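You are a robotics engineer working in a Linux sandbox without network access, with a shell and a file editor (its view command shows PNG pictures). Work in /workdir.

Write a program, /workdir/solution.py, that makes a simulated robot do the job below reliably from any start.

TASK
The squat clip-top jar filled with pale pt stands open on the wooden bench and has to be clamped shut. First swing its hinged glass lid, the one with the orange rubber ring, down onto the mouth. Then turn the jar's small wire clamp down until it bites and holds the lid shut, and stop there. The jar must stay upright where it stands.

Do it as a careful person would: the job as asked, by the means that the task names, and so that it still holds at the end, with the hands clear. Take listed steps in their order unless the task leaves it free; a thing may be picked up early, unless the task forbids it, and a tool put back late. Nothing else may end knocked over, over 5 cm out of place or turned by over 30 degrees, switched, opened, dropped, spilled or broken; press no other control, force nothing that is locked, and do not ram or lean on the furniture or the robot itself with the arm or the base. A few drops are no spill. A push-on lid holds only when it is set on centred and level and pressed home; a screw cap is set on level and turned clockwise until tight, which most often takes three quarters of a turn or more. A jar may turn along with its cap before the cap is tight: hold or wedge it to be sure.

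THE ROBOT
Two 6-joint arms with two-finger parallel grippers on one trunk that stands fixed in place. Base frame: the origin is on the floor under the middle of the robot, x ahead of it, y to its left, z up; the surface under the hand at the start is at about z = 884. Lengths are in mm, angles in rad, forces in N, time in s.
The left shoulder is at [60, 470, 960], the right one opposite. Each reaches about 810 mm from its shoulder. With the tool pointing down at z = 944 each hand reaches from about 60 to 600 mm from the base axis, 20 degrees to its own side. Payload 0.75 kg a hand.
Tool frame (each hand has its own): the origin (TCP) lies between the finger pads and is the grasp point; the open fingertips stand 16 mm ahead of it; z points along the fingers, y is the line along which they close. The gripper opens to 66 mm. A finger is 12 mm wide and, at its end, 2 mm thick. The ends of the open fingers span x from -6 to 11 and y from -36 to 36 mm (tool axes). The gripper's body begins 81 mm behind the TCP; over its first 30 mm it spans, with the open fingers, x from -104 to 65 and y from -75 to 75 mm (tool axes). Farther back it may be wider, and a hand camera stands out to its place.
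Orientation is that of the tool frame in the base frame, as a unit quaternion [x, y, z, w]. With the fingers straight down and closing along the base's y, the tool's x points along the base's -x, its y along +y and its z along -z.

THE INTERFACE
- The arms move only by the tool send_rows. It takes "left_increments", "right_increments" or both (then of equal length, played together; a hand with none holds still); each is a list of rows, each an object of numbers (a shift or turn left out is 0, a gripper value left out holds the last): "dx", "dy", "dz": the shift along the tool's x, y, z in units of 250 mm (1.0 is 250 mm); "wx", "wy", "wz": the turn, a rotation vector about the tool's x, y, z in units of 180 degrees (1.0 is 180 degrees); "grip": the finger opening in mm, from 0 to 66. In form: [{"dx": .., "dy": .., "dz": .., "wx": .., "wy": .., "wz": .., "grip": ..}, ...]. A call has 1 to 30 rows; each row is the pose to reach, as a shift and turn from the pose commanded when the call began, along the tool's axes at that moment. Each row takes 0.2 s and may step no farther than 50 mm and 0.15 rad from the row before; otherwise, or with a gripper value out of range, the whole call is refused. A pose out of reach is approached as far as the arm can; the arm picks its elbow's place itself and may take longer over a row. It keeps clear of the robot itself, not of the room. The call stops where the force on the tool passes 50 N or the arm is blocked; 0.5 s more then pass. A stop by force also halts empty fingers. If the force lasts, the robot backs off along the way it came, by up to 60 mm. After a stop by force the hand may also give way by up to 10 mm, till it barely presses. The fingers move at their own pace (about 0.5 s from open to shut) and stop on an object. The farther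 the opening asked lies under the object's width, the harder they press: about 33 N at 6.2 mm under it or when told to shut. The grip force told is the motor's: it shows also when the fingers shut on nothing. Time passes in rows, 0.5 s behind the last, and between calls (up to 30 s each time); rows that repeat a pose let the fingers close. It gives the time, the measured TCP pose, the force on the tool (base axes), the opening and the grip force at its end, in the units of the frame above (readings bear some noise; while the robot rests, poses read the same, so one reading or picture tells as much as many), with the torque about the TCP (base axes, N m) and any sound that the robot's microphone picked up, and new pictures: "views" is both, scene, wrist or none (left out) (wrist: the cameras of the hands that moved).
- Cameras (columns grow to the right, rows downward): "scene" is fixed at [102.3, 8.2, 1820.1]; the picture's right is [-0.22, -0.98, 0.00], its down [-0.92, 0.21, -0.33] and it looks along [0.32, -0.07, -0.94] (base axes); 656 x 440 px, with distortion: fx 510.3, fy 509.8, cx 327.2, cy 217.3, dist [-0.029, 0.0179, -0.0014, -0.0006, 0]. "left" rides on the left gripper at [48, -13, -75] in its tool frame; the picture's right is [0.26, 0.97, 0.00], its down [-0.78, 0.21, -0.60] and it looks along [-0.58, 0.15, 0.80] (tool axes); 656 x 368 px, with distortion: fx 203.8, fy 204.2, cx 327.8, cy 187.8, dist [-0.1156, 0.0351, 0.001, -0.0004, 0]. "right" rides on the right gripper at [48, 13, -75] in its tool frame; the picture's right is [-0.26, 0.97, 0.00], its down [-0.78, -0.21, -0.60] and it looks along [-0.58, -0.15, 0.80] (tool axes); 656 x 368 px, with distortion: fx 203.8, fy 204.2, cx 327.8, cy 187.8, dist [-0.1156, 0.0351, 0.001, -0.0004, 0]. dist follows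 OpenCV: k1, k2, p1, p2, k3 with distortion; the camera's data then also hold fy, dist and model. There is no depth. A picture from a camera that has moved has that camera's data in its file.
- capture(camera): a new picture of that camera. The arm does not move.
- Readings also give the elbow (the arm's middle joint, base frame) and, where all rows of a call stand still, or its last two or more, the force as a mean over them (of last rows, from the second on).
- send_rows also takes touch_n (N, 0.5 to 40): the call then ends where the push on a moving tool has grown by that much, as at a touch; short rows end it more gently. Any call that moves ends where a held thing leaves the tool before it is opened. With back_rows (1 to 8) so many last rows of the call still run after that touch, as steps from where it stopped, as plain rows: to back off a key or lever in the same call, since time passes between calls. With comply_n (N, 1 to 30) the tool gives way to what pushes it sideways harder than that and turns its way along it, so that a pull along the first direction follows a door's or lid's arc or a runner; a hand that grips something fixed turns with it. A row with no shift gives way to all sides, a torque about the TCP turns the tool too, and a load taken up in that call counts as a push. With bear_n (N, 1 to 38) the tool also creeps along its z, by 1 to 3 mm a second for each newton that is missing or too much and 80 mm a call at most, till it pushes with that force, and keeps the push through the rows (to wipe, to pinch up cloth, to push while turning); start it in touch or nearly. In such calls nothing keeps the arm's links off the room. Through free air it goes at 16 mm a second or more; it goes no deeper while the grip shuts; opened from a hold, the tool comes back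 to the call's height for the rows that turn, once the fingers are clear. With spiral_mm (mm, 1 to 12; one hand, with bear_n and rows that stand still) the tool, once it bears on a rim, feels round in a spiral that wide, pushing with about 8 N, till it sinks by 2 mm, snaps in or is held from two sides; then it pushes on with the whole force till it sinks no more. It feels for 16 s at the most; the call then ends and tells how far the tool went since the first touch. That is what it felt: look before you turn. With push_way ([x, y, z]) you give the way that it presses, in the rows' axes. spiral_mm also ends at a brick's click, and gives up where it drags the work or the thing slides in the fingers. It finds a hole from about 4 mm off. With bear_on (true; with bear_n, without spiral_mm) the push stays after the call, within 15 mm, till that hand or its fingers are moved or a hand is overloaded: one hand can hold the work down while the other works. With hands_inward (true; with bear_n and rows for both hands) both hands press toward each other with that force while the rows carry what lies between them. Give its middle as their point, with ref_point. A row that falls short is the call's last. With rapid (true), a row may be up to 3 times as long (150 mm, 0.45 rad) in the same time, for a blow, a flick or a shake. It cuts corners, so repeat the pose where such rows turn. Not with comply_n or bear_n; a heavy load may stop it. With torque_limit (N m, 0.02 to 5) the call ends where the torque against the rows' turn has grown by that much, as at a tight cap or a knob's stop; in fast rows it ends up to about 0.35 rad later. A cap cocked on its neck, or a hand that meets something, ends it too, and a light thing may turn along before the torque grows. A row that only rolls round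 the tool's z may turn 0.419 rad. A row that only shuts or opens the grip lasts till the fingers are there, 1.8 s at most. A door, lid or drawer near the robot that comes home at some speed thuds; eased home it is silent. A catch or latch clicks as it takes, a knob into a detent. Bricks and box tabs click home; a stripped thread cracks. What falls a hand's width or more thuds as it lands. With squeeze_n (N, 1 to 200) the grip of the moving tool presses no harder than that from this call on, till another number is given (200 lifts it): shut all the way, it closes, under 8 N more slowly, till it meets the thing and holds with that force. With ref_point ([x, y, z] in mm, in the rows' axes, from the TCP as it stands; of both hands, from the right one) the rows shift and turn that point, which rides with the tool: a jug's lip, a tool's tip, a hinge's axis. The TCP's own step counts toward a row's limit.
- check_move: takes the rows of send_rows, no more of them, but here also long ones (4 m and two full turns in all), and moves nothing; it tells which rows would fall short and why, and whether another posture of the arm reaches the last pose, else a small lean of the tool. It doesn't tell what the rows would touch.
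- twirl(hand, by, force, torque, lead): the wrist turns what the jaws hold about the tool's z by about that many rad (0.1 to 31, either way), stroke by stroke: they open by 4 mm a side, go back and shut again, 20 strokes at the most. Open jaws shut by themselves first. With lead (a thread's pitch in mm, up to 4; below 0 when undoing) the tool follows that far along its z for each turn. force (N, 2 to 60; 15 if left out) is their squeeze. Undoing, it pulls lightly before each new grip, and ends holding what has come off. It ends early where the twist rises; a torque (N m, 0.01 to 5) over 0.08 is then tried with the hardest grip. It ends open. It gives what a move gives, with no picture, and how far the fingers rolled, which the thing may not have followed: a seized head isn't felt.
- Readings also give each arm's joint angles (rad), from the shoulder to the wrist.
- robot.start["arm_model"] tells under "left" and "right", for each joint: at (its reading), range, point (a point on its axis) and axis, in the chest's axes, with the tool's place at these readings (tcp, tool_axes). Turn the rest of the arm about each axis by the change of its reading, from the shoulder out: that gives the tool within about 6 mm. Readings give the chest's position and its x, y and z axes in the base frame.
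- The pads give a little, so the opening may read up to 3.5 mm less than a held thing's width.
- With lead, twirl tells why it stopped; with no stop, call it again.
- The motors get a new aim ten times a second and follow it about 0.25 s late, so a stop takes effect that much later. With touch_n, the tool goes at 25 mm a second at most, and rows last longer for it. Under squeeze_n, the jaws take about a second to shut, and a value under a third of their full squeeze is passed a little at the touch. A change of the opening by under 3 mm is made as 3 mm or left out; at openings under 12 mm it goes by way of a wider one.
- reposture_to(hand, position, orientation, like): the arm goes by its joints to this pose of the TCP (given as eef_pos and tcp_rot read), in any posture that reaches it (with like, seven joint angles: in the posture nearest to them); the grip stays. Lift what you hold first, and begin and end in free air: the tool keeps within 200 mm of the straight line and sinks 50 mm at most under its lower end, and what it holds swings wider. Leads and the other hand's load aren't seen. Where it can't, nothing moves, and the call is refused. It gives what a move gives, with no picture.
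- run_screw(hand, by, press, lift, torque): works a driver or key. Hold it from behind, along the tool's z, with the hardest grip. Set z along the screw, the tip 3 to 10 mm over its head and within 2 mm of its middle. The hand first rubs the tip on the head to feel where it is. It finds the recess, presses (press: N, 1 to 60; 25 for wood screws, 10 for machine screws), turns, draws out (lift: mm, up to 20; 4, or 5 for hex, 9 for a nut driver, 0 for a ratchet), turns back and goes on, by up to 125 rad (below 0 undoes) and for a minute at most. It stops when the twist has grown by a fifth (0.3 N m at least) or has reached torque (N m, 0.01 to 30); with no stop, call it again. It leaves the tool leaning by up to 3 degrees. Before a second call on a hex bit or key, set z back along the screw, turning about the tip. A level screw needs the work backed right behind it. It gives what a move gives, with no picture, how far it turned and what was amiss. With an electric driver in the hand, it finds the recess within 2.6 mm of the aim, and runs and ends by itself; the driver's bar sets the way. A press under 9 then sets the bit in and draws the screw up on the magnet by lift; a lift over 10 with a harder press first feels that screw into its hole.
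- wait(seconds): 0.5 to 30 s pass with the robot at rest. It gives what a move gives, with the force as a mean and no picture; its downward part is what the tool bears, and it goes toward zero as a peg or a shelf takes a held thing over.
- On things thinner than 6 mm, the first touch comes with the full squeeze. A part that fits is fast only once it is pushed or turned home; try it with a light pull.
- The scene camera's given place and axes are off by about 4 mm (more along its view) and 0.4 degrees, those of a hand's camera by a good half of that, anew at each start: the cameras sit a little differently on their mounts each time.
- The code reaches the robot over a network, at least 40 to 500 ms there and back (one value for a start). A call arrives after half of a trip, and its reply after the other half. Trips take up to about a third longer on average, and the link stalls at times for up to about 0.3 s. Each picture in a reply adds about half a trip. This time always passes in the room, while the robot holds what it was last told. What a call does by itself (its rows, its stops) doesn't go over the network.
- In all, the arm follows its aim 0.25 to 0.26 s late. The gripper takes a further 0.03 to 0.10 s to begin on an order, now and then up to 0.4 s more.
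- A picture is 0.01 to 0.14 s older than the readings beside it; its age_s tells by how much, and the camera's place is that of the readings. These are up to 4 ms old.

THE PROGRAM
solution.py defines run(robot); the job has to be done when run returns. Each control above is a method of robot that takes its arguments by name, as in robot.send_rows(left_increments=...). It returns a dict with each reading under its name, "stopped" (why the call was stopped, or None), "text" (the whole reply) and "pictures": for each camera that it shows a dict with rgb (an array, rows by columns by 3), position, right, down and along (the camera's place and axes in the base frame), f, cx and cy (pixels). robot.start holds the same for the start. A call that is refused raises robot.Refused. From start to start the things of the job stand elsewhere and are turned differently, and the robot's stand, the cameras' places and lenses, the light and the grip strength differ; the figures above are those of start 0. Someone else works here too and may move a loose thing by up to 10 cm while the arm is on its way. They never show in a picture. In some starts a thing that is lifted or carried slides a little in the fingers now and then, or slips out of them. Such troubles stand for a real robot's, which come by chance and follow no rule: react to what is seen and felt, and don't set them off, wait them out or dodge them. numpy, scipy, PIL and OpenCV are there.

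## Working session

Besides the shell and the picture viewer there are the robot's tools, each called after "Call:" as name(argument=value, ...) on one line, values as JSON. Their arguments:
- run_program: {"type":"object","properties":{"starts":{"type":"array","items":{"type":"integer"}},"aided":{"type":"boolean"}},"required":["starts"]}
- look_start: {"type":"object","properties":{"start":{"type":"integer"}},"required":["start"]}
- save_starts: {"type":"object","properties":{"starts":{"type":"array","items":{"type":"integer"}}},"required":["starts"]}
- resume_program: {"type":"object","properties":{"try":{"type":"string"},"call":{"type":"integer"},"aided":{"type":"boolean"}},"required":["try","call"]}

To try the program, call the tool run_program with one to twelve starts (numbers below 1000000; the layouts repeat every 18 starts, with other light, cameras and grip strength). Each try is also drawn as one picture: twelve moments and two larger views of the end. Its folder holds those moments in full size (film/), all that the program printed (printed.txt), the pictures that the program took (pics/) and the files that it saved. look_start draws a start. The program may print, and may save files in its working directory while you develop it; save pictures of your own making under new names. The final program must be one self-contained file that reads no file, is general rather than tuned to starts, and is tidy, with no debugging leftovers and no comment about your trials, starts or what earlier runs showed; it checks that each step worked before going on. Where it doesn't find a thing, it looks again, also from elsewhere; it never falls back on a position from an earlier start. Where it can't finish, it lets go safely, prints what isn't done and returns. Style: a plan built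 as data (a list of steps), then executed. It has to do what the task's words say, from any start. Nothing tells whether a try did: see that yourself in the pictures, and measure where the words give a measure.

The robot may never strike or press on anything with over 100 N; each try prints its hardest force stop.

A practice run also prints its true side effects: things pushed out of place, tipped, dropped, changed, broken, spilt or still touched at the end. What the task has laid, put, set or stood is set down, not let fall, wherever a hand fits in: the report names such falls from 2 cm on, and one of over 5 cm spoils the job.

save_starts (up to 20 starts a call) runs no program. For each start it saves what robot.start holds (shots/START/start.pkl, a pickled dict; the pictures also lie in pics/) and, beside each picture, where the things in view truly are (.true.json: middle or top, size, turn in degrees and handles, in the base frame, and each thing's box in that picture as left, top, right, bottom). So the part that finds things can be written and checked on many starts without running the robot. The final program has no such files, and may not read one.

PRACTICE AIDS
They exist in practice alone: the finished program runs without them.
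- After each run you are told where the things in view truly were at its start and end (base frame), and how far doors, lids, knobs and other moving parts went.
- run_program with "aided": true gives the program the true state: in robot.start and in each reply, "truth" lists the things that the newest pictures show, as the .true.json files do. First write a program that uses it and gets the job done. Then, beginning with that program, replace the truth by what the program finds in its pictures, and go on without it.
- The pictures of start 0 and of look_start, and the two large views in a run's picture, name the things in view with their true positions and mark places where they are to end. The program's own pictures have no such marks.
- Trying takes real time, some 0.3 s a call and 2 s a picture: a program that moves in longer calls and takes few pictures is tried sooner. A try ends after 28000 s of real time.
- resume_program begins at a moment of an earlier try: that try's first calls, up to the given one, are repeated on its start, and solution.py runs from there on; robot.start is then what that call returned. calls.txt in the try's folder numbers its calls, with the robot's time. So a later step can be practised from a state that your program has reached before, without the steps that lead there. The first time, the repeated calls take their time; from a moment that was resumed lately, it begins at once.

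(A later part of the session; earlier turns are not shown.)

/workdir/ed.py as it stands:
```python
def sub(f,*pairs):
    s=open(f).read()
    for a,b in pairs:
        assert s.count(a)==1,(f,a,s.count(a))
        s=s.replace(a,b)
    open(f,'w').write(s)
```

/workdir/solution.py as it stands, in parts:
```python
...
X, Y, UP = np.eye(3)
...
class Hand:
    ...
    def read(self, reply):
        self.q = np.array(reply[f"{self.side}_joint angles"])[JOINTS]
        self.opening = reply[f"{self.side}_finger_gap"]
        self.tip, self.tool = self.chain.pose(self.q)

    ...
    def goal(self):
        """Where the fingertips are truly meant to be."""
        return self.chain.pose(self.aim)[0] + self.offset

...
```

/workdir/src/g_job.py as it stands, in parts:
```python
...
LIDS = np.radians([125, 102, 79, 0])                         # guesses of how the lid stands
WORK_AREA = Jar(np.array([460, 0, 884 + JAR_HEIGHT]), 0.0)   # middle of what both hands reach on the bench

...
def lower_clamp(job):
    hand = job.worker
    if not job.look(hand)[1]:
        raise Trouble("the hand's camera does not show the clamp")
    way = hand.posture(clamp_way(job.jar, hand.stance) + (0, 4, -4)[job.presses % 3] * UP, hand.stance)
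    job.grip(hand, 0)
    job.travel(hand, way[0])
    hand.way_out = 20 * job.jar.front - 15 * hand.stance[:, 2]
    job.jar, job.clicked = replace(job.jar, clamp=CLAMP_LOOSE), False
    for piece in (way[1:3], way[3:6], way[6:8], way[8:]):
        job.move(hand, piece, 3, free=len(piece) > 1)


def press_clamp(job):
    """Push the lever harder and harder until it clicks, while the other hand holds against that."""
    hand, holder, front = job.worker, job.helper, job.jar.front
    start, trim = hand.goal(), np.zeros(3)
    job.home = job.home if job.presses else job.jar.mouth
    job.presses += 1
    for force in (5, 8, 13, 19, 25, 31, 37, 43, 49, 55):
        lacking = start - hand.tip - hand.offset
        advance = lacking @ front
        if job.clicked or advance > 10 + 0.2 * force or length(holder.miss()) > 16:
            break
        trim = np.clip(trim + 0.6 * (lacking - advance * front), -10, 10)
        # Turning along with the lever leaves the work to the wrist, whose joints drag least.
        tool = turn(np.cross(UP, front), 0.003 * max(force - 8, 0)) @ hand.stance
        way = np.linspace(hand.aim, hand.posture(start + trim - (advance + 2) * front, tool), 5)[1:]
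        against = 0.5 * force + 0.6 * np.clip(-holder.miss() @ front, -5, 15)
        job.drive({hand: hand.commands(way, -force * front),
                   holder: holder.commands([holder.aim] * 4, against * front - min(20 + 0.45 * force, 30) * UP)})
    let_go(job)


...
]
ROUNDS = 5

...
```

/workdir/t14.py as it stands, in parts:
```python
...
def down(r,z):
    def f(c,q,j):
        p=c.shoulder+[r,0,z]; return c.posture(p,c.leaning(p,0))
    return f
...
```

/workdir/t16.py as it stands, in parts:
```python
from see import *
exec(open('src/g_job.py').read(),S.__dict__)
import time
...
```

Call:
run_program(starts=[37,55,73,56,61,62,48,30], aided=true)

```text
start 37: the program ran to its end; ended at 430 s after 174 calls; force stops 0; side effects: none; picture: runs/032_start37/film.png
truly, at the start (base frame, mm): clip jar lid middle [429.0, -6.0, 995.0], turned to 125.0 degrees (shut 0.0, open 125.0); clip jar clamp middle [569.0, -69.0, 940.0], turned to 80.0 degrees (shut 0.0, open 80.0); tomato middle [415.0, -315.0, 898.0], turned -121.0 degrees; pork pate clip jar middle [506.0, -40.0, 913.0], turned 66.0 degrees; juice bottle middle [568.0, 600.0, 983.0], turned -157.0 degrees; tomato middle [480.0, -292.0, 899.0], turned -91.0 degrees; tomato middle [428.0, -388.0, 898.0], turned 10.0 degrees; crown cap middle [565.0, 346.0, 878.0], turned -173.0 degrees; tomato middle [493.0, -360.0, 899.0], turned 176.0 degrees; crown capper ram middle [715.0, 466.0, 1200.0], slid to -0.0 (shut 0.0, open 42.0); crown cap middle [569.0, 309.0, 878.0], turned -173.0 degrees; tomato middle [545.0, -314.0, 900.0], turned 17.0 degrees; crown cap dish middle [585.0, 330.0, 880.0], turned -173.0 degrees; crown cap middle [601.0, 350.0, 878.0], turned -173.0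 degrees; crown cap middle [606.0, 313.0, 878.0], turned -173.0 degrees; tomato middle [422.0, -458.0, 900.0], turned -169.0 degrees
truly, at the end (base frame, mm): clip jar lid middle [497.0, -33.0, 964.0], turned to -0.0 degrees (shut 0.0, open 125.0); clip jar clamp middle [544.0, -55.0, 922.0], turned to -0.0 degrees (shut 0.0, open 80.0); tomato middle [415.0, -315.0, 898.0], turned -121.0 degrees; tomato middle [428.0, -388.0, 898.0], turned 10.0 degrees; tomato middle [422.0, -458.0, 900.0], turned -169.0 degrees; tomato middle [480.0, -292.0, 899.0], turned -91.0 degrees; tomato middle [493.0, -360.0, 899.0], turned 176.0 degrees; tomato middle [484.0, -428.0, 900.0], turned -51.0 degrees; tomato tray middle [488.0, -427.0, 896.0], turned -83.0 degrees; tomato middle [488.0, -497.0, 899.0], turned 122.0 degrees; tomato middle [545.0, -314.0, 900.0], turned 17.0 degrees; tomato middle [467.0, -563.0, 899.0], turned 122.0 degrees; tomato middle [557.0, -413.0, 900.0], turned 58.0 degrees; tomato middle [556.0, -486.0, 901.0], turned -167.0 degrees; crown cap middle [565.0, 346.0, 878.0], turned -173.0 degrees; crown cap middle [569.0, 309.0, 878.0], turned -173.0 degrees
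truly, parts that move: clip jar lid turns from 0 (shut) to 125 (open) degrees: 125 at the start, -0 to 125 on the way, -0 at the end; clip jar clamp turns from 0 (shut) to 80 (open) degrees: 80 at the start, -0 to 80 on the way, -0 at the end; crown capper ram slides from 0 (shut) to 42 (open) mm: -0 at the start, -0 to -0 on the way, -0 at the end; walnut cracker lever turns from 0 (shut) to 77 (open) degrees: -0 at the start, -0 to -0 on the way, -0 at the end; cherry stoner plunger slides from 0 (shut) to 58 (open) mm: -0 at the start, -0 to -0 on the way, -0 at the end; tomato mill crank turns from 0 (shut) to 360 (open) degrees: -0 at the start, -0 to -0 on the way, -0 at the end
Letting go, could not press the clamp until it bites: its check failed.
Letting go, could not press the clamp until it bites: its check failed.
Done: the lid is shut and the clamp has clicked home.

start 55: the program ran to its end; ended at 146 s after 70 calls; force stops 0; side effects: none; picture: runs/032_start55/film.png
truly, at the start (base frame, mm): clip jar lid middle [429.0, -6.0, 995.0], turned to 125.0 degrees (shut 0.0, open 125.0); clip jar clamp middle [569.0, -69.0, 940.0], turned to 80.0 degrees (shut 0.0, open 80.0); pork pate clip jar middle [506.0, -40.0, 913.0], turned 66.0 degrees; tomato middle [415.0, -315.0, 898.0], turned -121.0 degrees; tomato middle [480.0, -292.0, 899.0], turned -91.0 degrees; tomato middle [428.0, -388.0, 898.0], turned 10.0 degrees; tomato middle [493.0, -360.0, 899.0], turned 176.0 degrees; tomato middle [545.0, -314.0, 900.0], turned 17.0 degrees
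truly, at the end (base frame, mm): clip jar lid middle [506.0, -40.0, 964.0], turned to -0.0 degrees (shut 0.0, open 125.0); clip jar clamp middle [554.0, -60.0, 922.0], turned to -0.0 degrees (shut 0.0, open 80.0); tomato middle [415.0, -315.0, 898.0], turned -121.0 degrees; tomato middle [428.0, -388.0, 898.0], turned 10.0 degrees; tomato middle [422.0, -458.0, 900.0], turned -169.0 degrees; tomato middle [480.0, -292.0, 899.0], turned -91.0 degrees; tomato middle [493.0, -360.0, 899.0], turned 176.0 degrees; tomato middle [484.0, -428.0, 900.0], turned -51.0 degrees; tomato tray middle [488.0, -427.0, 896.0], turned -83.0 degrees; tomato middle [488.0, -497.0, 899.0], turned 122.0 degrees; tomato middle [545.0, -314.0, 900.0], turned 17.0 degrees; tomato middle [467.0, -563.0, 899.0], turned 122.0 degrees; tomato middle [557.0, -413.0, 900.0], turned 58.0 degrees; tomato middle [556.0, -486.0, 901.0], turned -167.0 degrees; crown cap middle [565.0, 346.0, 878.0], turned -173.0 degrees; crown cap middle [569.0, 309.0, 878.0], turned -173.0 degrees
truly, parts that move: clip jar lid turns from 0 (shut) to 125 (open) degrees: 125 at the start, -0 to 125 on the way, -0 at the end; clip jar clamp turns from 0 (shut) to 80 (open) degrees: 80 at the start, -0 to 80 on the way, -0 at the end; cherry stoner plunger slides from 0 (shut) to 58 (open) mm: -0 at the start, -0 to -0 on the way, -0 at the end; walnut cracker lever turns from 0 (shut) to 77 (open) degrees: -0 at the start, -0 to -0 on the way, -0 at the end; tomato mill crank turns from 0 (shut) to 360 (open) degrees: -0 at the start, -0 to -0 on the way, -0 at the end
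Done: the lid is shut and the clamp has clicked home.

start 73: the program ran to its end; ended at 156 s after 69 calls; force stops 0; side effects: none; picture: runs/032_start73/film.png
truly, at the start (base frame, mm): clip jar lid middle [429.0, -6.0, 995.0], turned to 125.0 degrees (shut 0.0, open 125.0); clip jar clamp middle [569.0, -68.0, 940.0], turned to 80.0 degrees (shut 0.0, open 80.0); tomato middle [415.0, -315.0, 898.0], turned -121.0 degrees; pork pate clip jar middle [506.0, -40.0, 913.0], turned 66.0 degrees; juice bottle middle [568.0, 600.0, 983.0], turned -157.0 degrees; tomato middle [480.0, -292.0, 899.0], turned -91.0 degrees; tomato middle [428.0, -388.0, 898.0], turned 10.0 degrees; crown cap middle [564.0, 346.0, 878.0], turned -173.0 degrees; tomato middle [493.0, -359.0, 899.0], turned 176.0 degrees; crown capper ram middle [715.0, 466.0, 1200.0], slid to -0.0 (shut 0.0, open 42.0); crown cap middle [569.0, 309.0, 878.0], turned -173.0 degrees; tomato middle [545.0, -314.0, 900.0], turned 17.0 degrees; crown cap dish middle [585.0, 330.0, 880.0], turned -173.0 degrees; crown cap middle [601.0, 350.0, 878.0], turned -173.0 degrees; crown cap middle [605.0, 314.0, 878.0], turned -173.0 degrees; tomato middle [485.0, -428.0, 900.0], turned -51.0 degrees
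truly, at the end (base frame, mm): clip jar lid middle [506.0, -41.0, 964.0], turned to -0.0 degrees (shut 0.0, open 125.0); clip jar clamp middle [553.0, -61.0, 922.0], turned to -0.0 degrees (shut 0.0, open 80.0); tomato middle [415.0, -315.0, 898.0], turned -121.0 degrees; tomato middle [428.0, -388.0, 898.0], turned 10.0 degrees; tomato middle [423.0, -458.0, 900.0], turned -169.0 degrees; tomato middle [480.0, -292.0, 899.0], turned -91.0 degrees; tomato middle [493.0, -359.0, 899.0], turned 176.0 degrees; tomato middle [485.0, -428.0, 900.0], turned -51.0 degrees; tomato tray middle [488.0, -427.0, 896.0], turned -83.0 degrees; tomato middle [488.0, -497.0, 899.0], turned 122.0 degrees; tomato middle [545.0, -314.0, 900.0], turned 17.0 degrees; tomato middle [557.0, -412.0, 900.0], turned 58.0 degrees; tomato middle [467.0, -562.0, 899.0], turned 122.0 degrees; tomato middle [556.0, -486.0, 901.0], turned -167.0 degrees; crown cap middle [564.0, 346.0, 878.0], turned -173.0 degrees; crown cap middle [569.0, 309.0, 878.0], turned -173.0 degrees
truly, parts that move: clip jar lid turns from 0 (shut) to 125 (open) degrees: 125 at the start, -0 to 125 on the way, -0 at the end; clip jar clamp turns from 0 (shut) to 80 (open) degrees: 80 at the start, -0 to 80 on the way, -0 at the end; crown capper ram slides from 0 (shut) to 42 (open) mm: -0 at the start, -0 to -0 on the way, -0 at the end; cherry stoner plunger slides from 0 (shut) to 58 (open) mm: -0 at the start, -0 to -0 on the way, -0 at the end; walnut cracker lever turns from 0 (shut) to 77 (open) degrees: -0 at the start, -0 to -0 on the way, -0 at the end; tomato mill crank turns from 0 (shut) to 360 (open) degrees: -0 at the start, -0 to -0 on the way, -0 at the end
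Done: the lid is shut and the clamp has clicked home.

start 56: the program ran to its end; ended at 135 s after 68 calls; force stops 0; side effects: none; picture: runs/032_start56/film.png
truly, at the start (base frame, mm): clip jar lid middle [352.0, -64.0, 1010.0], turned to 125.0 degrees (shut 0.0, open 125.0); clip jar clamp middle [501.0, -27.0, 955.0], turned to 80.0 degrees (shut 0.0, open 80.0); pork pate clip jar middle [434.0, -44.0, 929.0], turned 104.0 degrees
truly, at the end (base frame, mm): clip jar lid middle [433.0, -42.0, 980.0], turned to -0.0 degrees (shut 0.0, open 125.0); clip jar clamp middle [483.0, -30.0, 938.0], turned to -0.0 degrees (shut 0.0, open 80.0); tomato middle [363.0, -642.0, 913.0], turned -133.0 degrees; tomato middle [431.0, -634.0, 915.0], turned -104.0 degrees; pork pate clip jar middle [433.0, -42.0, 929.0], turned 104.0 degrees
truly, parts that move: clip jar lid turns from 0 (shut) to 125 (open) degrees: 125 at the start, -0 to 125 on the way, -0 at the end; clip jar clamp turns from 0 (shut) to 80 (open) degrees: 80 at the start, -0 to 80 on the way, -0 at the end; crown capper ram slides from 0 (shut) to 42 (open) mm: -0 at the start, -0 to -0 on the way, -0 at the end; cherry stoner plunger slides from 0 (shut) to 58 (open) mm: -0 at the start, -0 to -0 on the way, -0 at the end
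Done: the lid is shut and the clamp has clicked home.

start 61: the program ran to its end; ended at 138 s after 68 calls; force stops 0; side effects: none; picture: runs/032_start61/film.png
truly, at the start (base frame, mm): clip jar lid middle [383.0, 66.0, 1009.0], turned to 125.0 degrees (shut 0.0, open 125.0); clip jar clamp middle [508.0, -23.0, 954.0], turned to 80.0 degrees (shut 0.0, open 80.0); pork pate clip jar middle [451.0, 17.0, 927.0], turned 54.0 degrees; crown cap middle [610.0, 152.0, 892.0], turned -178.0 degrees; crown cap middle [611.0, 115.0, 892.0], turned -178.0 degrees
truly, at the end (base frame, mm): clip jar lid middle [452.0, 15.0, 978.0], turned to -0.0 degrees (shut 0.0, open 125.0); clip jar clamp middle [494.0, -16.0, 936.0], turned to -0.0 degrees (shut 0.0, open 80.0); tomato middle [409.0, -495.0, 912.0], turned -125.0 degrees; tomato middle [476.0, -477.0, 913.0], turned -96.0 degrees; tomato middle [416.0, -569.0, 912.0], turned 5.0 degrees; tomato middle [483.0, -546.0, 912.0], turned 172.0 degrees; tomato middle [539.0, -505.0, 913.0], turned 13.0 degrees; tomato middle [405.0, -638.0, 913.0], turned -174.0 degrees; juice bottle middle [633.0, 405.0, 997.0], turned -162.0 degrees; tomato middle [469.0, -613.0, 914.0], turned -55.0 degrees; tomato tray middle [473.0, -612.0, 910.0], turned -88.0 degrees
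truly, parts that move: clip jar lid turns from 0 (shut) to 125 (open) degrees: 125 at the start, -0 to 125 on the way, -0 at the end; clip jar clamp turns from 0 (shut) to 80 (open) degrees: 80 at the start, 0 to 80 on the way, -0 at the end; cherry stoner plunger slides from 0 (shut) to 58 (open) mm: -0 at the start, -0 to -0 on the way, -0 at the end; crown capper ram slides from 0 (shut) to 42 (open) mm: -0 at the start, -0 to -0 on the way, -0 at the end; walnut cracker lever turns from 0 (shut) to 77 (open) degrees: -0 at the start, -0 to -0 on the way, -0 at the end
Done: the lid is shut and the clamp has clicked home.

start 62: the program ran to its end; ended at 154 s after 73 calls; force stops 0; side effects: none; picture: runs/032_start62/film.png
truly, at the start (base frame, mm): clip jar lid middle [491.0, 46.0, 998.0], turned to 125.0 degrees (shut 0.0, open 125.0); clip jar clamp middle [625.0, 119.0, 943.0], turned to 80.0 degrees (shut 0.0, open 80.0); tomato middle [356.0, -471.0, 902.0], turned 110.0 degrees; tomato middle [390.0, -411.0, 902.0], turned 110.0 degrees; tomato middle [334.0, -360.0, 902.0], turned 179.0 degrees; tomato middle [463.0, -482.0, 902.0], turned 156.0 degrees; tomato middle [401.0, -342.0, 902.0], turned -63.0 degrees; tomato middle [459.0, -413.0, 903.0], turned -178.0 degrees; tomato middle [353.0, -292.0, 901.0], turned -2.0 degrees; tomato tray middle [405.0, -342.0, 899.0], turned -95.0 degrees; wiping cloth middle [382.0, -611.0, 876.0], its own corners [[475.0, -519.0, 874.0], [298.0, -504.0, 874.0], [276.0, -701.0, 874.0], [474.0, -716.0, 874.0]], 97% lying open; tomato middle [475.0, -342.0, 902.0], turned 47.0 degrees; tomato middle [423.0, -277.0, 901.0], turned 165.0 degrees; tomato middle [355.0, -217.0,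 901.0], turned -133.0 degrees; pork pate clip jar middle [564.0, 86.0, 916.0], turned 119.0 degrees; tomato middle [424.0, -208.0, 902.0], turned -103.0 degrees
truly, at the end (base frame, mm): clip jar lid middle [565.0, 86.0, 967.0], turned to -0.0 degrees (shut 0.0, open 125.0); clip jar clamp middle [611.0, 109.0, 925.0], turned to -0.0 degrees (shut 0.0, open 80.0); tomato middle [334.0, -360.0, 902.0], turned 179.0 degrees; tomato middle [353.0, -292.0, 901.0], turned -2.0 degrees; tomato middle [401.0, -342.0, 902.0], turned -63.0 degrees; tomato middle [390.0, -411.0, 902.0], turned 110.0 degrees; tomato middle [355.0, -217.0, 901.0], turned -133.0 degrees; tomato middle [356.0, -471.0, 902.0], turned 110.0 degrees; tomato tray middle [405.0, -342.0, 899.0], turned -95.0 degrees; tomato middle [423.0, -277.0, 901.0], turned 165.0 degrees; tomato middle [424.0, -208.0, 902.0], turned -103.0 degrees; tomato middle [459.0, -413.0, 903.0], turned -178.0 degrees; tomato middle [475.0, -342.0, 902.0], turned 47.0 degrees; tomato middle [483.0, -243.0, 902.0], turned 6.0 degrees; tomato middle [463.0, -482.0, 902.0], turned 156.0 degrees; wiping cloth middle [382.0, -611.0, 876.0], its own corners [[475.0, -519.0, 874.0], [298.0, -504.0, 874.0], [276.0, -701.0, 874.0], [474.0, -716.0, 874.0]], 97% lying open
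truly, parts that move: clip jar lid turns from 0 (shut) to 125 (open) degrees: 125 at the start, -0 to 125 on the way, -0 at the end; clip jar clamp turns from 0 (shut) to 80 (open) degrees: 80 at the start, -0 to 80 on the way, -0 at the end; cherry stoner plunger slides from 0 (shut) to 58 (open) mm: -0 at the start, -0 to -0 on the way, -0 at the end; walnut cracker lever turns from 0 (shut) to 77 (open) degrees: -0 at the start, -0 to -0 on the way, -0 at the end; tomato mill crank turns from 0 (shut) to 360 (open) degrees: -0 at the start, -0 to -0 on the way, -0 at the end
Done: the lid is shut and the clamp has clicked home.

start 48: the program ran to its end; ended at 151 s after 71 calls; force stops 0; side effects: none; picture: runs/032_start48/film.png
truly, at the start (base frame, mm): clip jar lid middle [325.0, -166.0, 1010.0], turned to 125.0 degrees (shut 0.0, open 125.0); clip jar clamp middle [478.0, -153.0, 955.0], turned to 80.0 degrees (shut 0.0, open 80.0); pork pate clip jar middle [409.0, -159.0, 928.0], turned 95.0 degrees; tomato middle [375.0, -440.0, 914.0], turned -102.0 degrees; tomato middle [306.0, -450.0, 913.0], turned -132.0 degrees; tomato middle [434.0, -475.0, 914.0], turned 6.0 degrees; tomato middle [375.0, -509.0, 913.0], turned 165.0 degrees; tomato middle [305.0, -524.0, 913.0], turned -1.0 degrees; kernel bowl middle [559.0, -359.0, 908.0], turned 176.0 degrees; juice bottle middle [634.0, 417.0, 998.0], turned -169.0 degrees; tomato middle [353.0, -575.0, 914.0], turned -62.0 degrees; tomato tray middle [357.0, -574.0, 911.0], turned -94.0 degrees; tomato middle [427.0, -573.0, 914.0], turned 47.0 degrees; tomato middle [286.0, -592.0, 914.0], turned 179.0 degrees; tomato middle [343.0, -643.0, 914.0], turned 110.0 degrees
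truly, at the end (base frame, mm): clip jar lid middle [409.0, -161.0, 979.0], turned to -0.0 degrees (shut 0.0, open 125.0); clip jar clamp middle [460.0, -156.0, 937.0], turned to -0.0 degrees (shut 0.0, open 80.0); tomato middle [306.0, -450.0, 913.0], turned -132.0 degrees; tomato middle [375.0, -440.0, 914.0], turned -102.0 degrees; tomato middle [305.0, -524.0, 913.0], turned -1.0 degrees; tomato middle [375.0, -509.0, 913.0], turned 165.0 degrees; tomato middle [434.0, -475.0, 914.0], turned 6.0 degrees; pork pate clip jar middle [409.0, -161.0, 928.0], turned 95.0 degrees; tomato middle [353.0, -575.0, 914.0], turned -62.0 degrees; tomato middle [286.0, -592.0, 914.0], turned 179.0 degrees; tomato tray middle [357.0, -574.0, 911.0], turned -94.0 degrees; tomato middle [427.0, -573.0, 914.0], turned 47.0 degrees; kernel bowl middle [559.0, -359.0, 908.0], turned 176.0 degrees; tomato middle [343.0, -643.0, 914.0], turned 110.0 degrees; tomato middle [412.0, -645.0, 915.0], turned -178.0 degrees; juice bottle middle [634.0, 417.0, 998.0], turned -169.0 degrees
truly, parts that move: clip jar lid turns from 0 (shut) to 125 (open) degrees: 125 at the start, -0 to 125 on the way, -0 at the end; clip jar clamp turns from 0 (shut) to 80 (open) degrees: 80 at the start, -0 to 80 on the way, -0 at the end; cherry stoner plunger slides from 0 (shut) to 58 (open) mm: -0 at the start, -0 to -0 on the way, -0 at the end; tomato mill crank turns from 0 (shut) to 360 (open) degrees: -0 at the start, -0 to -0 on the way, -0 at the end
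Done: the lid is shut and the clamp has clicked home.

start 30: the program ran to its end; ended at 149 s after 69 calls; force stops 0; side effects: none; picture: runs/032_start30/film.png
truly, at the start (base frame, mm): clip jar lid middle [325.0, -166.0, 1010.0], turned to 125.0 degrees (shut 0.0, open 125.0); clip jar clamp middle [478.0, -153.0, 955.0], turned to 80.0 degrees (shut 0.0, open 80.0); pork pate clip jar middle [409.0, -159.0, 928.0], turned 95.0 degrees; tomato middle [306.0, -450.0, 913.0], turned -132.0 degrees; tomato middle [375.0, -440.0, 914.0], turned -102.0 degrees; tomato middle [435.0, -475.0, 914.0], turned 6.0 degrees; tomato middle [375.0, -509.0, 913.0], turned 165.0 degrees; tomato middle [305.0, -524.0, 913.0], turned -1.0 degrees; kernel bowl middle [559.0, -359.0, 908.0], turned 176.0 degrees; tomato middle [353.0, -575.0, 914.0], turned -62.0 degrees; juice bottle middle [634.0, 417.0, 998.0], turned -169.0 degrees; tomato tray middle [357.0, -574.0, 911.0], turned -94.0 degrees; tomato middle [286.0, -592.0, 914.0], turned 179.0 degrees; tomato middle [427.0, -573.0, 914.0], turned 47.0 degrees; tomato middle [343.0, -643.0, 914.0], turned 110.0 degrees; tomato middle [412.0, -645.0, 915.0], turned -178.0 degrees
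truly, at the end (base frame, mm): clip jar lid middle [408.0, -161.0, 979.0], turned to -0.0 degrees (shut 0.0, open 125.0); clip jar clamp middle [459.0, -156.0, 937.0], turned to -0.0 degrees (shut 0.0, open 80.0); tomato middle [306.0, -450.0, 913.0], turned -132.0 degrees; tomato middle [375.0, -440.0, 914.0], turned -102.0 degrees; tomato middle [305.0, -524.0, 913.0], turned -1.0 degrees; tomato middle [375.0, -509.0, 913.0], turned 165.0 degrees; tomato middle [435.0, -475.0, 914.0], turned 6.0 degrees; pork pate clip jar middle [408.0, -161.0, 928.0], turned 95.0 degrees; tomato middle [353.0, -575.0, 914.0], turned -62.0 degrees; tomato middle [286.0, -592.0, 914.0], turned 179.0 degrees; tomato tray middle [357.0, -574.0, 911.0], turned -94.0 degrees; tomato middle [427.0, -573.0, 914.0], turned 47.0 degrees; kernel bowl middle [559.0, -359.0, 908.0], turned 176.0 degrees; tomato middle [343.0, -643.0, 914.0], turned 110.0 degrees; tomato middle [412.0, -645.0, 915.0], turned -178.0 degrees; tomato middle [309.0, -703.0, 914.0], turned 110.0 degrees
truly, parts that move: clip jar lid turns from 0 (shut) to 125 (open) degrees: 125 at the start, -0 to 125 on the way, -0 at the end; clip jar clamp turns from 0 (shut) to 80 (open) degrees: 80 at the start, 0 to 80 on the way, -0 at the end; walnut cracker lever turns from 0 (shut) to 77 (open) degrees: -0 at the start, -0 to -0 on the way, -0 at the end; cherry stoner plunger slides from 0 (shut) to 58 (open) mm: -0 at the start, -0 to -0 on the way, -0 at the end; tomato mill crank turns from 0 (shut) to 360 (open) degrees: -0 at the start, -0 to -0 on the way, -0 at the end
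Done: the lid is shut and the clamp has clicked home.
```

```bash
cd /workdir && python3 sm.py 032 | cut -c1-200; sed -n '/^press_clamp/,/^withdraw\|^find_jar\|^stand/p' runs/032_start37/log.txt | grep 'push.*push' | sed 's/| lid -0//; s/tilt 0//; s/\[\]//' | cut -c1-200 | awk '!/push\[-(5|8),/'
```

```text
30 swi d0/0° low d1/0° c6 click@pre ['-19'] end d2/0° off 10 15 lack 0 | s min 49 l:87,82,82,67,74 r:84,76,64,67,60,60
37 swi d0/0° low d1/0° c6.9 |RETRY| low d1/0° c6.9 |RETRY| low d0/-2° c6.9 click@pre ['-31'] end d11/-1° off 36 12 lack 1 | s min 47 l:81,85,75,56,57,60,55,55,61 r:81,79,80,63,65,65,60,58,58,66,66,58,
48 swi d0/0° low d1/0° c6.5 click@pre ['-31'] end d2/0° off 9 16 lack 1 | s min 45 l:87,81,80,63,73 r:78,73,69,70,62,57
55 swi d0/0° low d1/0° c6.3 click@pre ['-31'] end d0/1° off 37 11 lack 0 | s min 55 l:85,83,77 r:86,88,87,67,71,71,65,52
56 swi d0/0° low d1/0° c6.5 click@pre ['-25'] end d2/0° off 14 10 lack 0 | s min 51 l:76,84,69,70,71,58 r:88,88,88,71,69
61 swi d0/0° low d2/0° c13.7 click@pre ['-25'] end d2/0° off 11 9 lack 0 | s min 53 l:80,81,82,67,75 r:78,85,70,71,70,71
62 swi d0/0° low d0/0° c6.7 click@pre ['-31'] end d1/-3° off 14 14 lack 0 | s min 53 l:73,57,81,82,81,73,55 r:56,76,80,68,70
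73 swi d0/0° low d1/0° c6.4 click@pre ['-25'] end d1/1° off 36 8 lack 2 | s min 47 l:85,85,75 r:86,89,89,70,70,72,63,66
   57  l5 tip[-1,-6,17] miss[0,-1,0] f[-7,1,27] push[6,0,-26] r5 tip[63,1,-55] miss[0,-2,-2] f[-9,-23,-5] push[-13,0,0]  clamp 5.4 jar [506, -41, 913] yaw 66  
   58  l5 tip[-1,-6,17] miss[0,-1,0] f[-3,1,31] push[9,0,-29] r5 tip[62,1,-54] miss[1,-3,-1] f[-6,-23,-4] push[-19,0,0]  clamp 5 jar [506, -41, 913] yaw 66  
   59  l5 tip[-1,-5,17] miss[1,0,0] f[-8,1,30] push[12,0,-30] r5 tip[57,3,-55] miss[-3,-1,-2] f[-6,-26,-4] push[-25,0,0]  clamp 5.1 jar [502, -38, 913] yaw 67  
   60  l5 tip[-1,-5,17] miss[1,0,0] f[-16,5,29] push[15,0,-30] r5 tip[44,4,-55] miss[-10,0,-2] f[32,23,0] push[-31,0,0]  clamp 4.7 jar [492, -33, 913] yaw 67  
   109  l5 tip[-3,-7,18] miss[0,0,0] f[-13,3,28] push[7,0,-26] r5 tip[62,1,-52] miss[2,-1,-2] f[-8,-21,-3] push[-13,0,0]  clamp 5.3 jar [506, -41, 913] yaw 65  
   110  l5 tip[-3,-7,18] miss[0,0,0] f[-4,-1,32] push[10,0,-29] r5 tip[61,1,-52] miss[1,-2,-3] f[-7,-23,-4] push[-19,0,0]  clamp 5 jar [506, -41, 913] yaw 65  
   111  l5 tip[-3,-7,18] miss[0,0,0] f[-23,5,30] push[13,0,-30] r5 tip[57,2,-53] miss[-2,-2,-4] f[-4,-23,-3] push[-25,0,0]  clamp 5 jar [504, -39, 913] yaw 66  
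   112  l5 tip[-2,-6,19] miss[0,2,0] f[-10,2,31] push[16,0,-30] r5 tip[44,6,-53] miss[-11,2,-5] f[28,17,-2] push[-31,0,0]  clamp 5.3 jar [493, -31, 913] yaw 65  
   161  l5 tip[-3,-5,17] miss[0,0,-1] f[-17,4,26] push[7,0,-26] r5 tip[64,1,-59] miss[0,-2,-3] f[-10,-24,-3] push[-13,0,0]  clamp 5.4 jar [506, -39, 913] yaw 65  
   162  l5 tip[-3,-5,19] miss[0,0,1] f[-2,0,30] push[10,0,-29] r5 tip[63,2,-60] miss[1,-3,-4] f[-7,-26,-3] push[-19,0,0]  clamp 4.7 jar [506, -39, 913] yaw 65  
   163  l5 tip[-3,-5,19] miss[0,0,1] f[-10,2,32] push[13,0,-30] r5 tip[60,3,-60] miss[-2,-1,-5] f[-5,-28,-2] push[-25,0,0]  clamp 1 jar [505, -39, 913] yaw 65  
   164  l5 tip[-3,-4,19] miss[0,1,1] f[-9,2,32] push[16,0,-30] r5 tip[52,3,-60] miss[-5,-1,-5] f[29,19,-2] push[-31,0,0]  clamp -0 jar [499, -34, 913] yaw 65  ['heard: click']
```

```bash
cd /workdir && export OMP_NUM_THREADS=1 OPENBLAS_NUM_THREADS=1 && python3 - <<'E'
from ed import sub
sub('src/g_job.py',
("""WORK_AREA = Jar""","""# For the first and each further press: how much higher the lever is met, and how hard the lid is held down.
PRESS_HEIGHTS, PRESS_HOLDS = (0, -3, 4, -5, 1), (30, 37, 35, 40, 28)
WORK_AREA = Jar"""),
("(0, 4, -4)[job.presses % 3] * UP","PRESS_HEIGHTS[job.presses] * UP"),
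("start, trim = hand.goal(), np.zeros(3)","start, trim, hold = hand.goal(), np.zeros(3), PRESS_HOLDS[job.presses]"),
("min(20 + 0.45 * force, 30) * UP","hold * min((44 + force) / 66, 1) * UP"),
("ROUNDS = 5","ROUNDS = len(PRESS_HOLDS)"))
s=open('src/g_job.py').read()
a=s.index('# For the first and each'); b=s.index('WORK_AREA = Jar'); c=s.index('\n',b)+1
open('src/g_job.py','w').write(s[:a]+s[b:c]+s[a:b]+s[c:])
E
cat src/[a-g]_*.py dbg.py > solution.py && timeout 500 python3 mock.py 1 | tail -2 | cut -c1-60; grep -h -B3 -A1 'stopped in row' runs/030_start47/log.txt | cut -c1-220
```

```text
Done: the lid is shut and the clamp has clicked home.
1 46 134 4.2 ['l0.0', 'r-115.9', 'r-132.8', 'l-29.4', 'l0.0'
   55  l5 tip[59,1,-47] miss[0,0,2] f[25,-7,0] push[-5,0,0] r5 tip[-3,-10,22] miss[0,0,0] f[-6,-14,32] push[2,0,-22] | lid -0 clamp 5.8 jar [427, -4, 931] yaw -124 tilt 0 []
   56  l5 tip[59,2,-49] miss[2,2,1] f[30,-8,0] push[-8,0,0] r5 tip[-3,-11,22] miss[0,-1,0] f[-5,-4,30] push[4,0,-24] | lid -0 clamp 5 jar [428, -4, 931] yaw -124 tilt 0 []
   57  l5 tip[58,3,-48] miss[1,4,1] f[-9,9,2] push[-13,0,0] r5 tip[-4,-11,22] miss[-1,-1,0] f[-5,3,28] push[6,0,-26] | lid -0 clamp 4.7 jar [428, -5, 931] yaw -123 tilt 0 []
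   58  l5 tip[57,2,-49] miss[1,4,0] f[-1,1,0] push[-19,0,0] r5 tip[-2,-11,23] miss[1,-1,1] f[3,15,-5] push[10,0,-29] | lid -0 clamp 3.6 jar [430, -4, 931] yaw -123 tilt 0 ['stops so far: 1, the hardest at 50 N', 'stopped
   59  l8 tip[84,1,-38] miss[0,1,-2] f[-18,7,-2] | lid -0 clamp -0 jar [430, -4, 931] yaw -123 tilt 0 ['heard: click', 'stops so far: 1, the hardest at 50 N']
```

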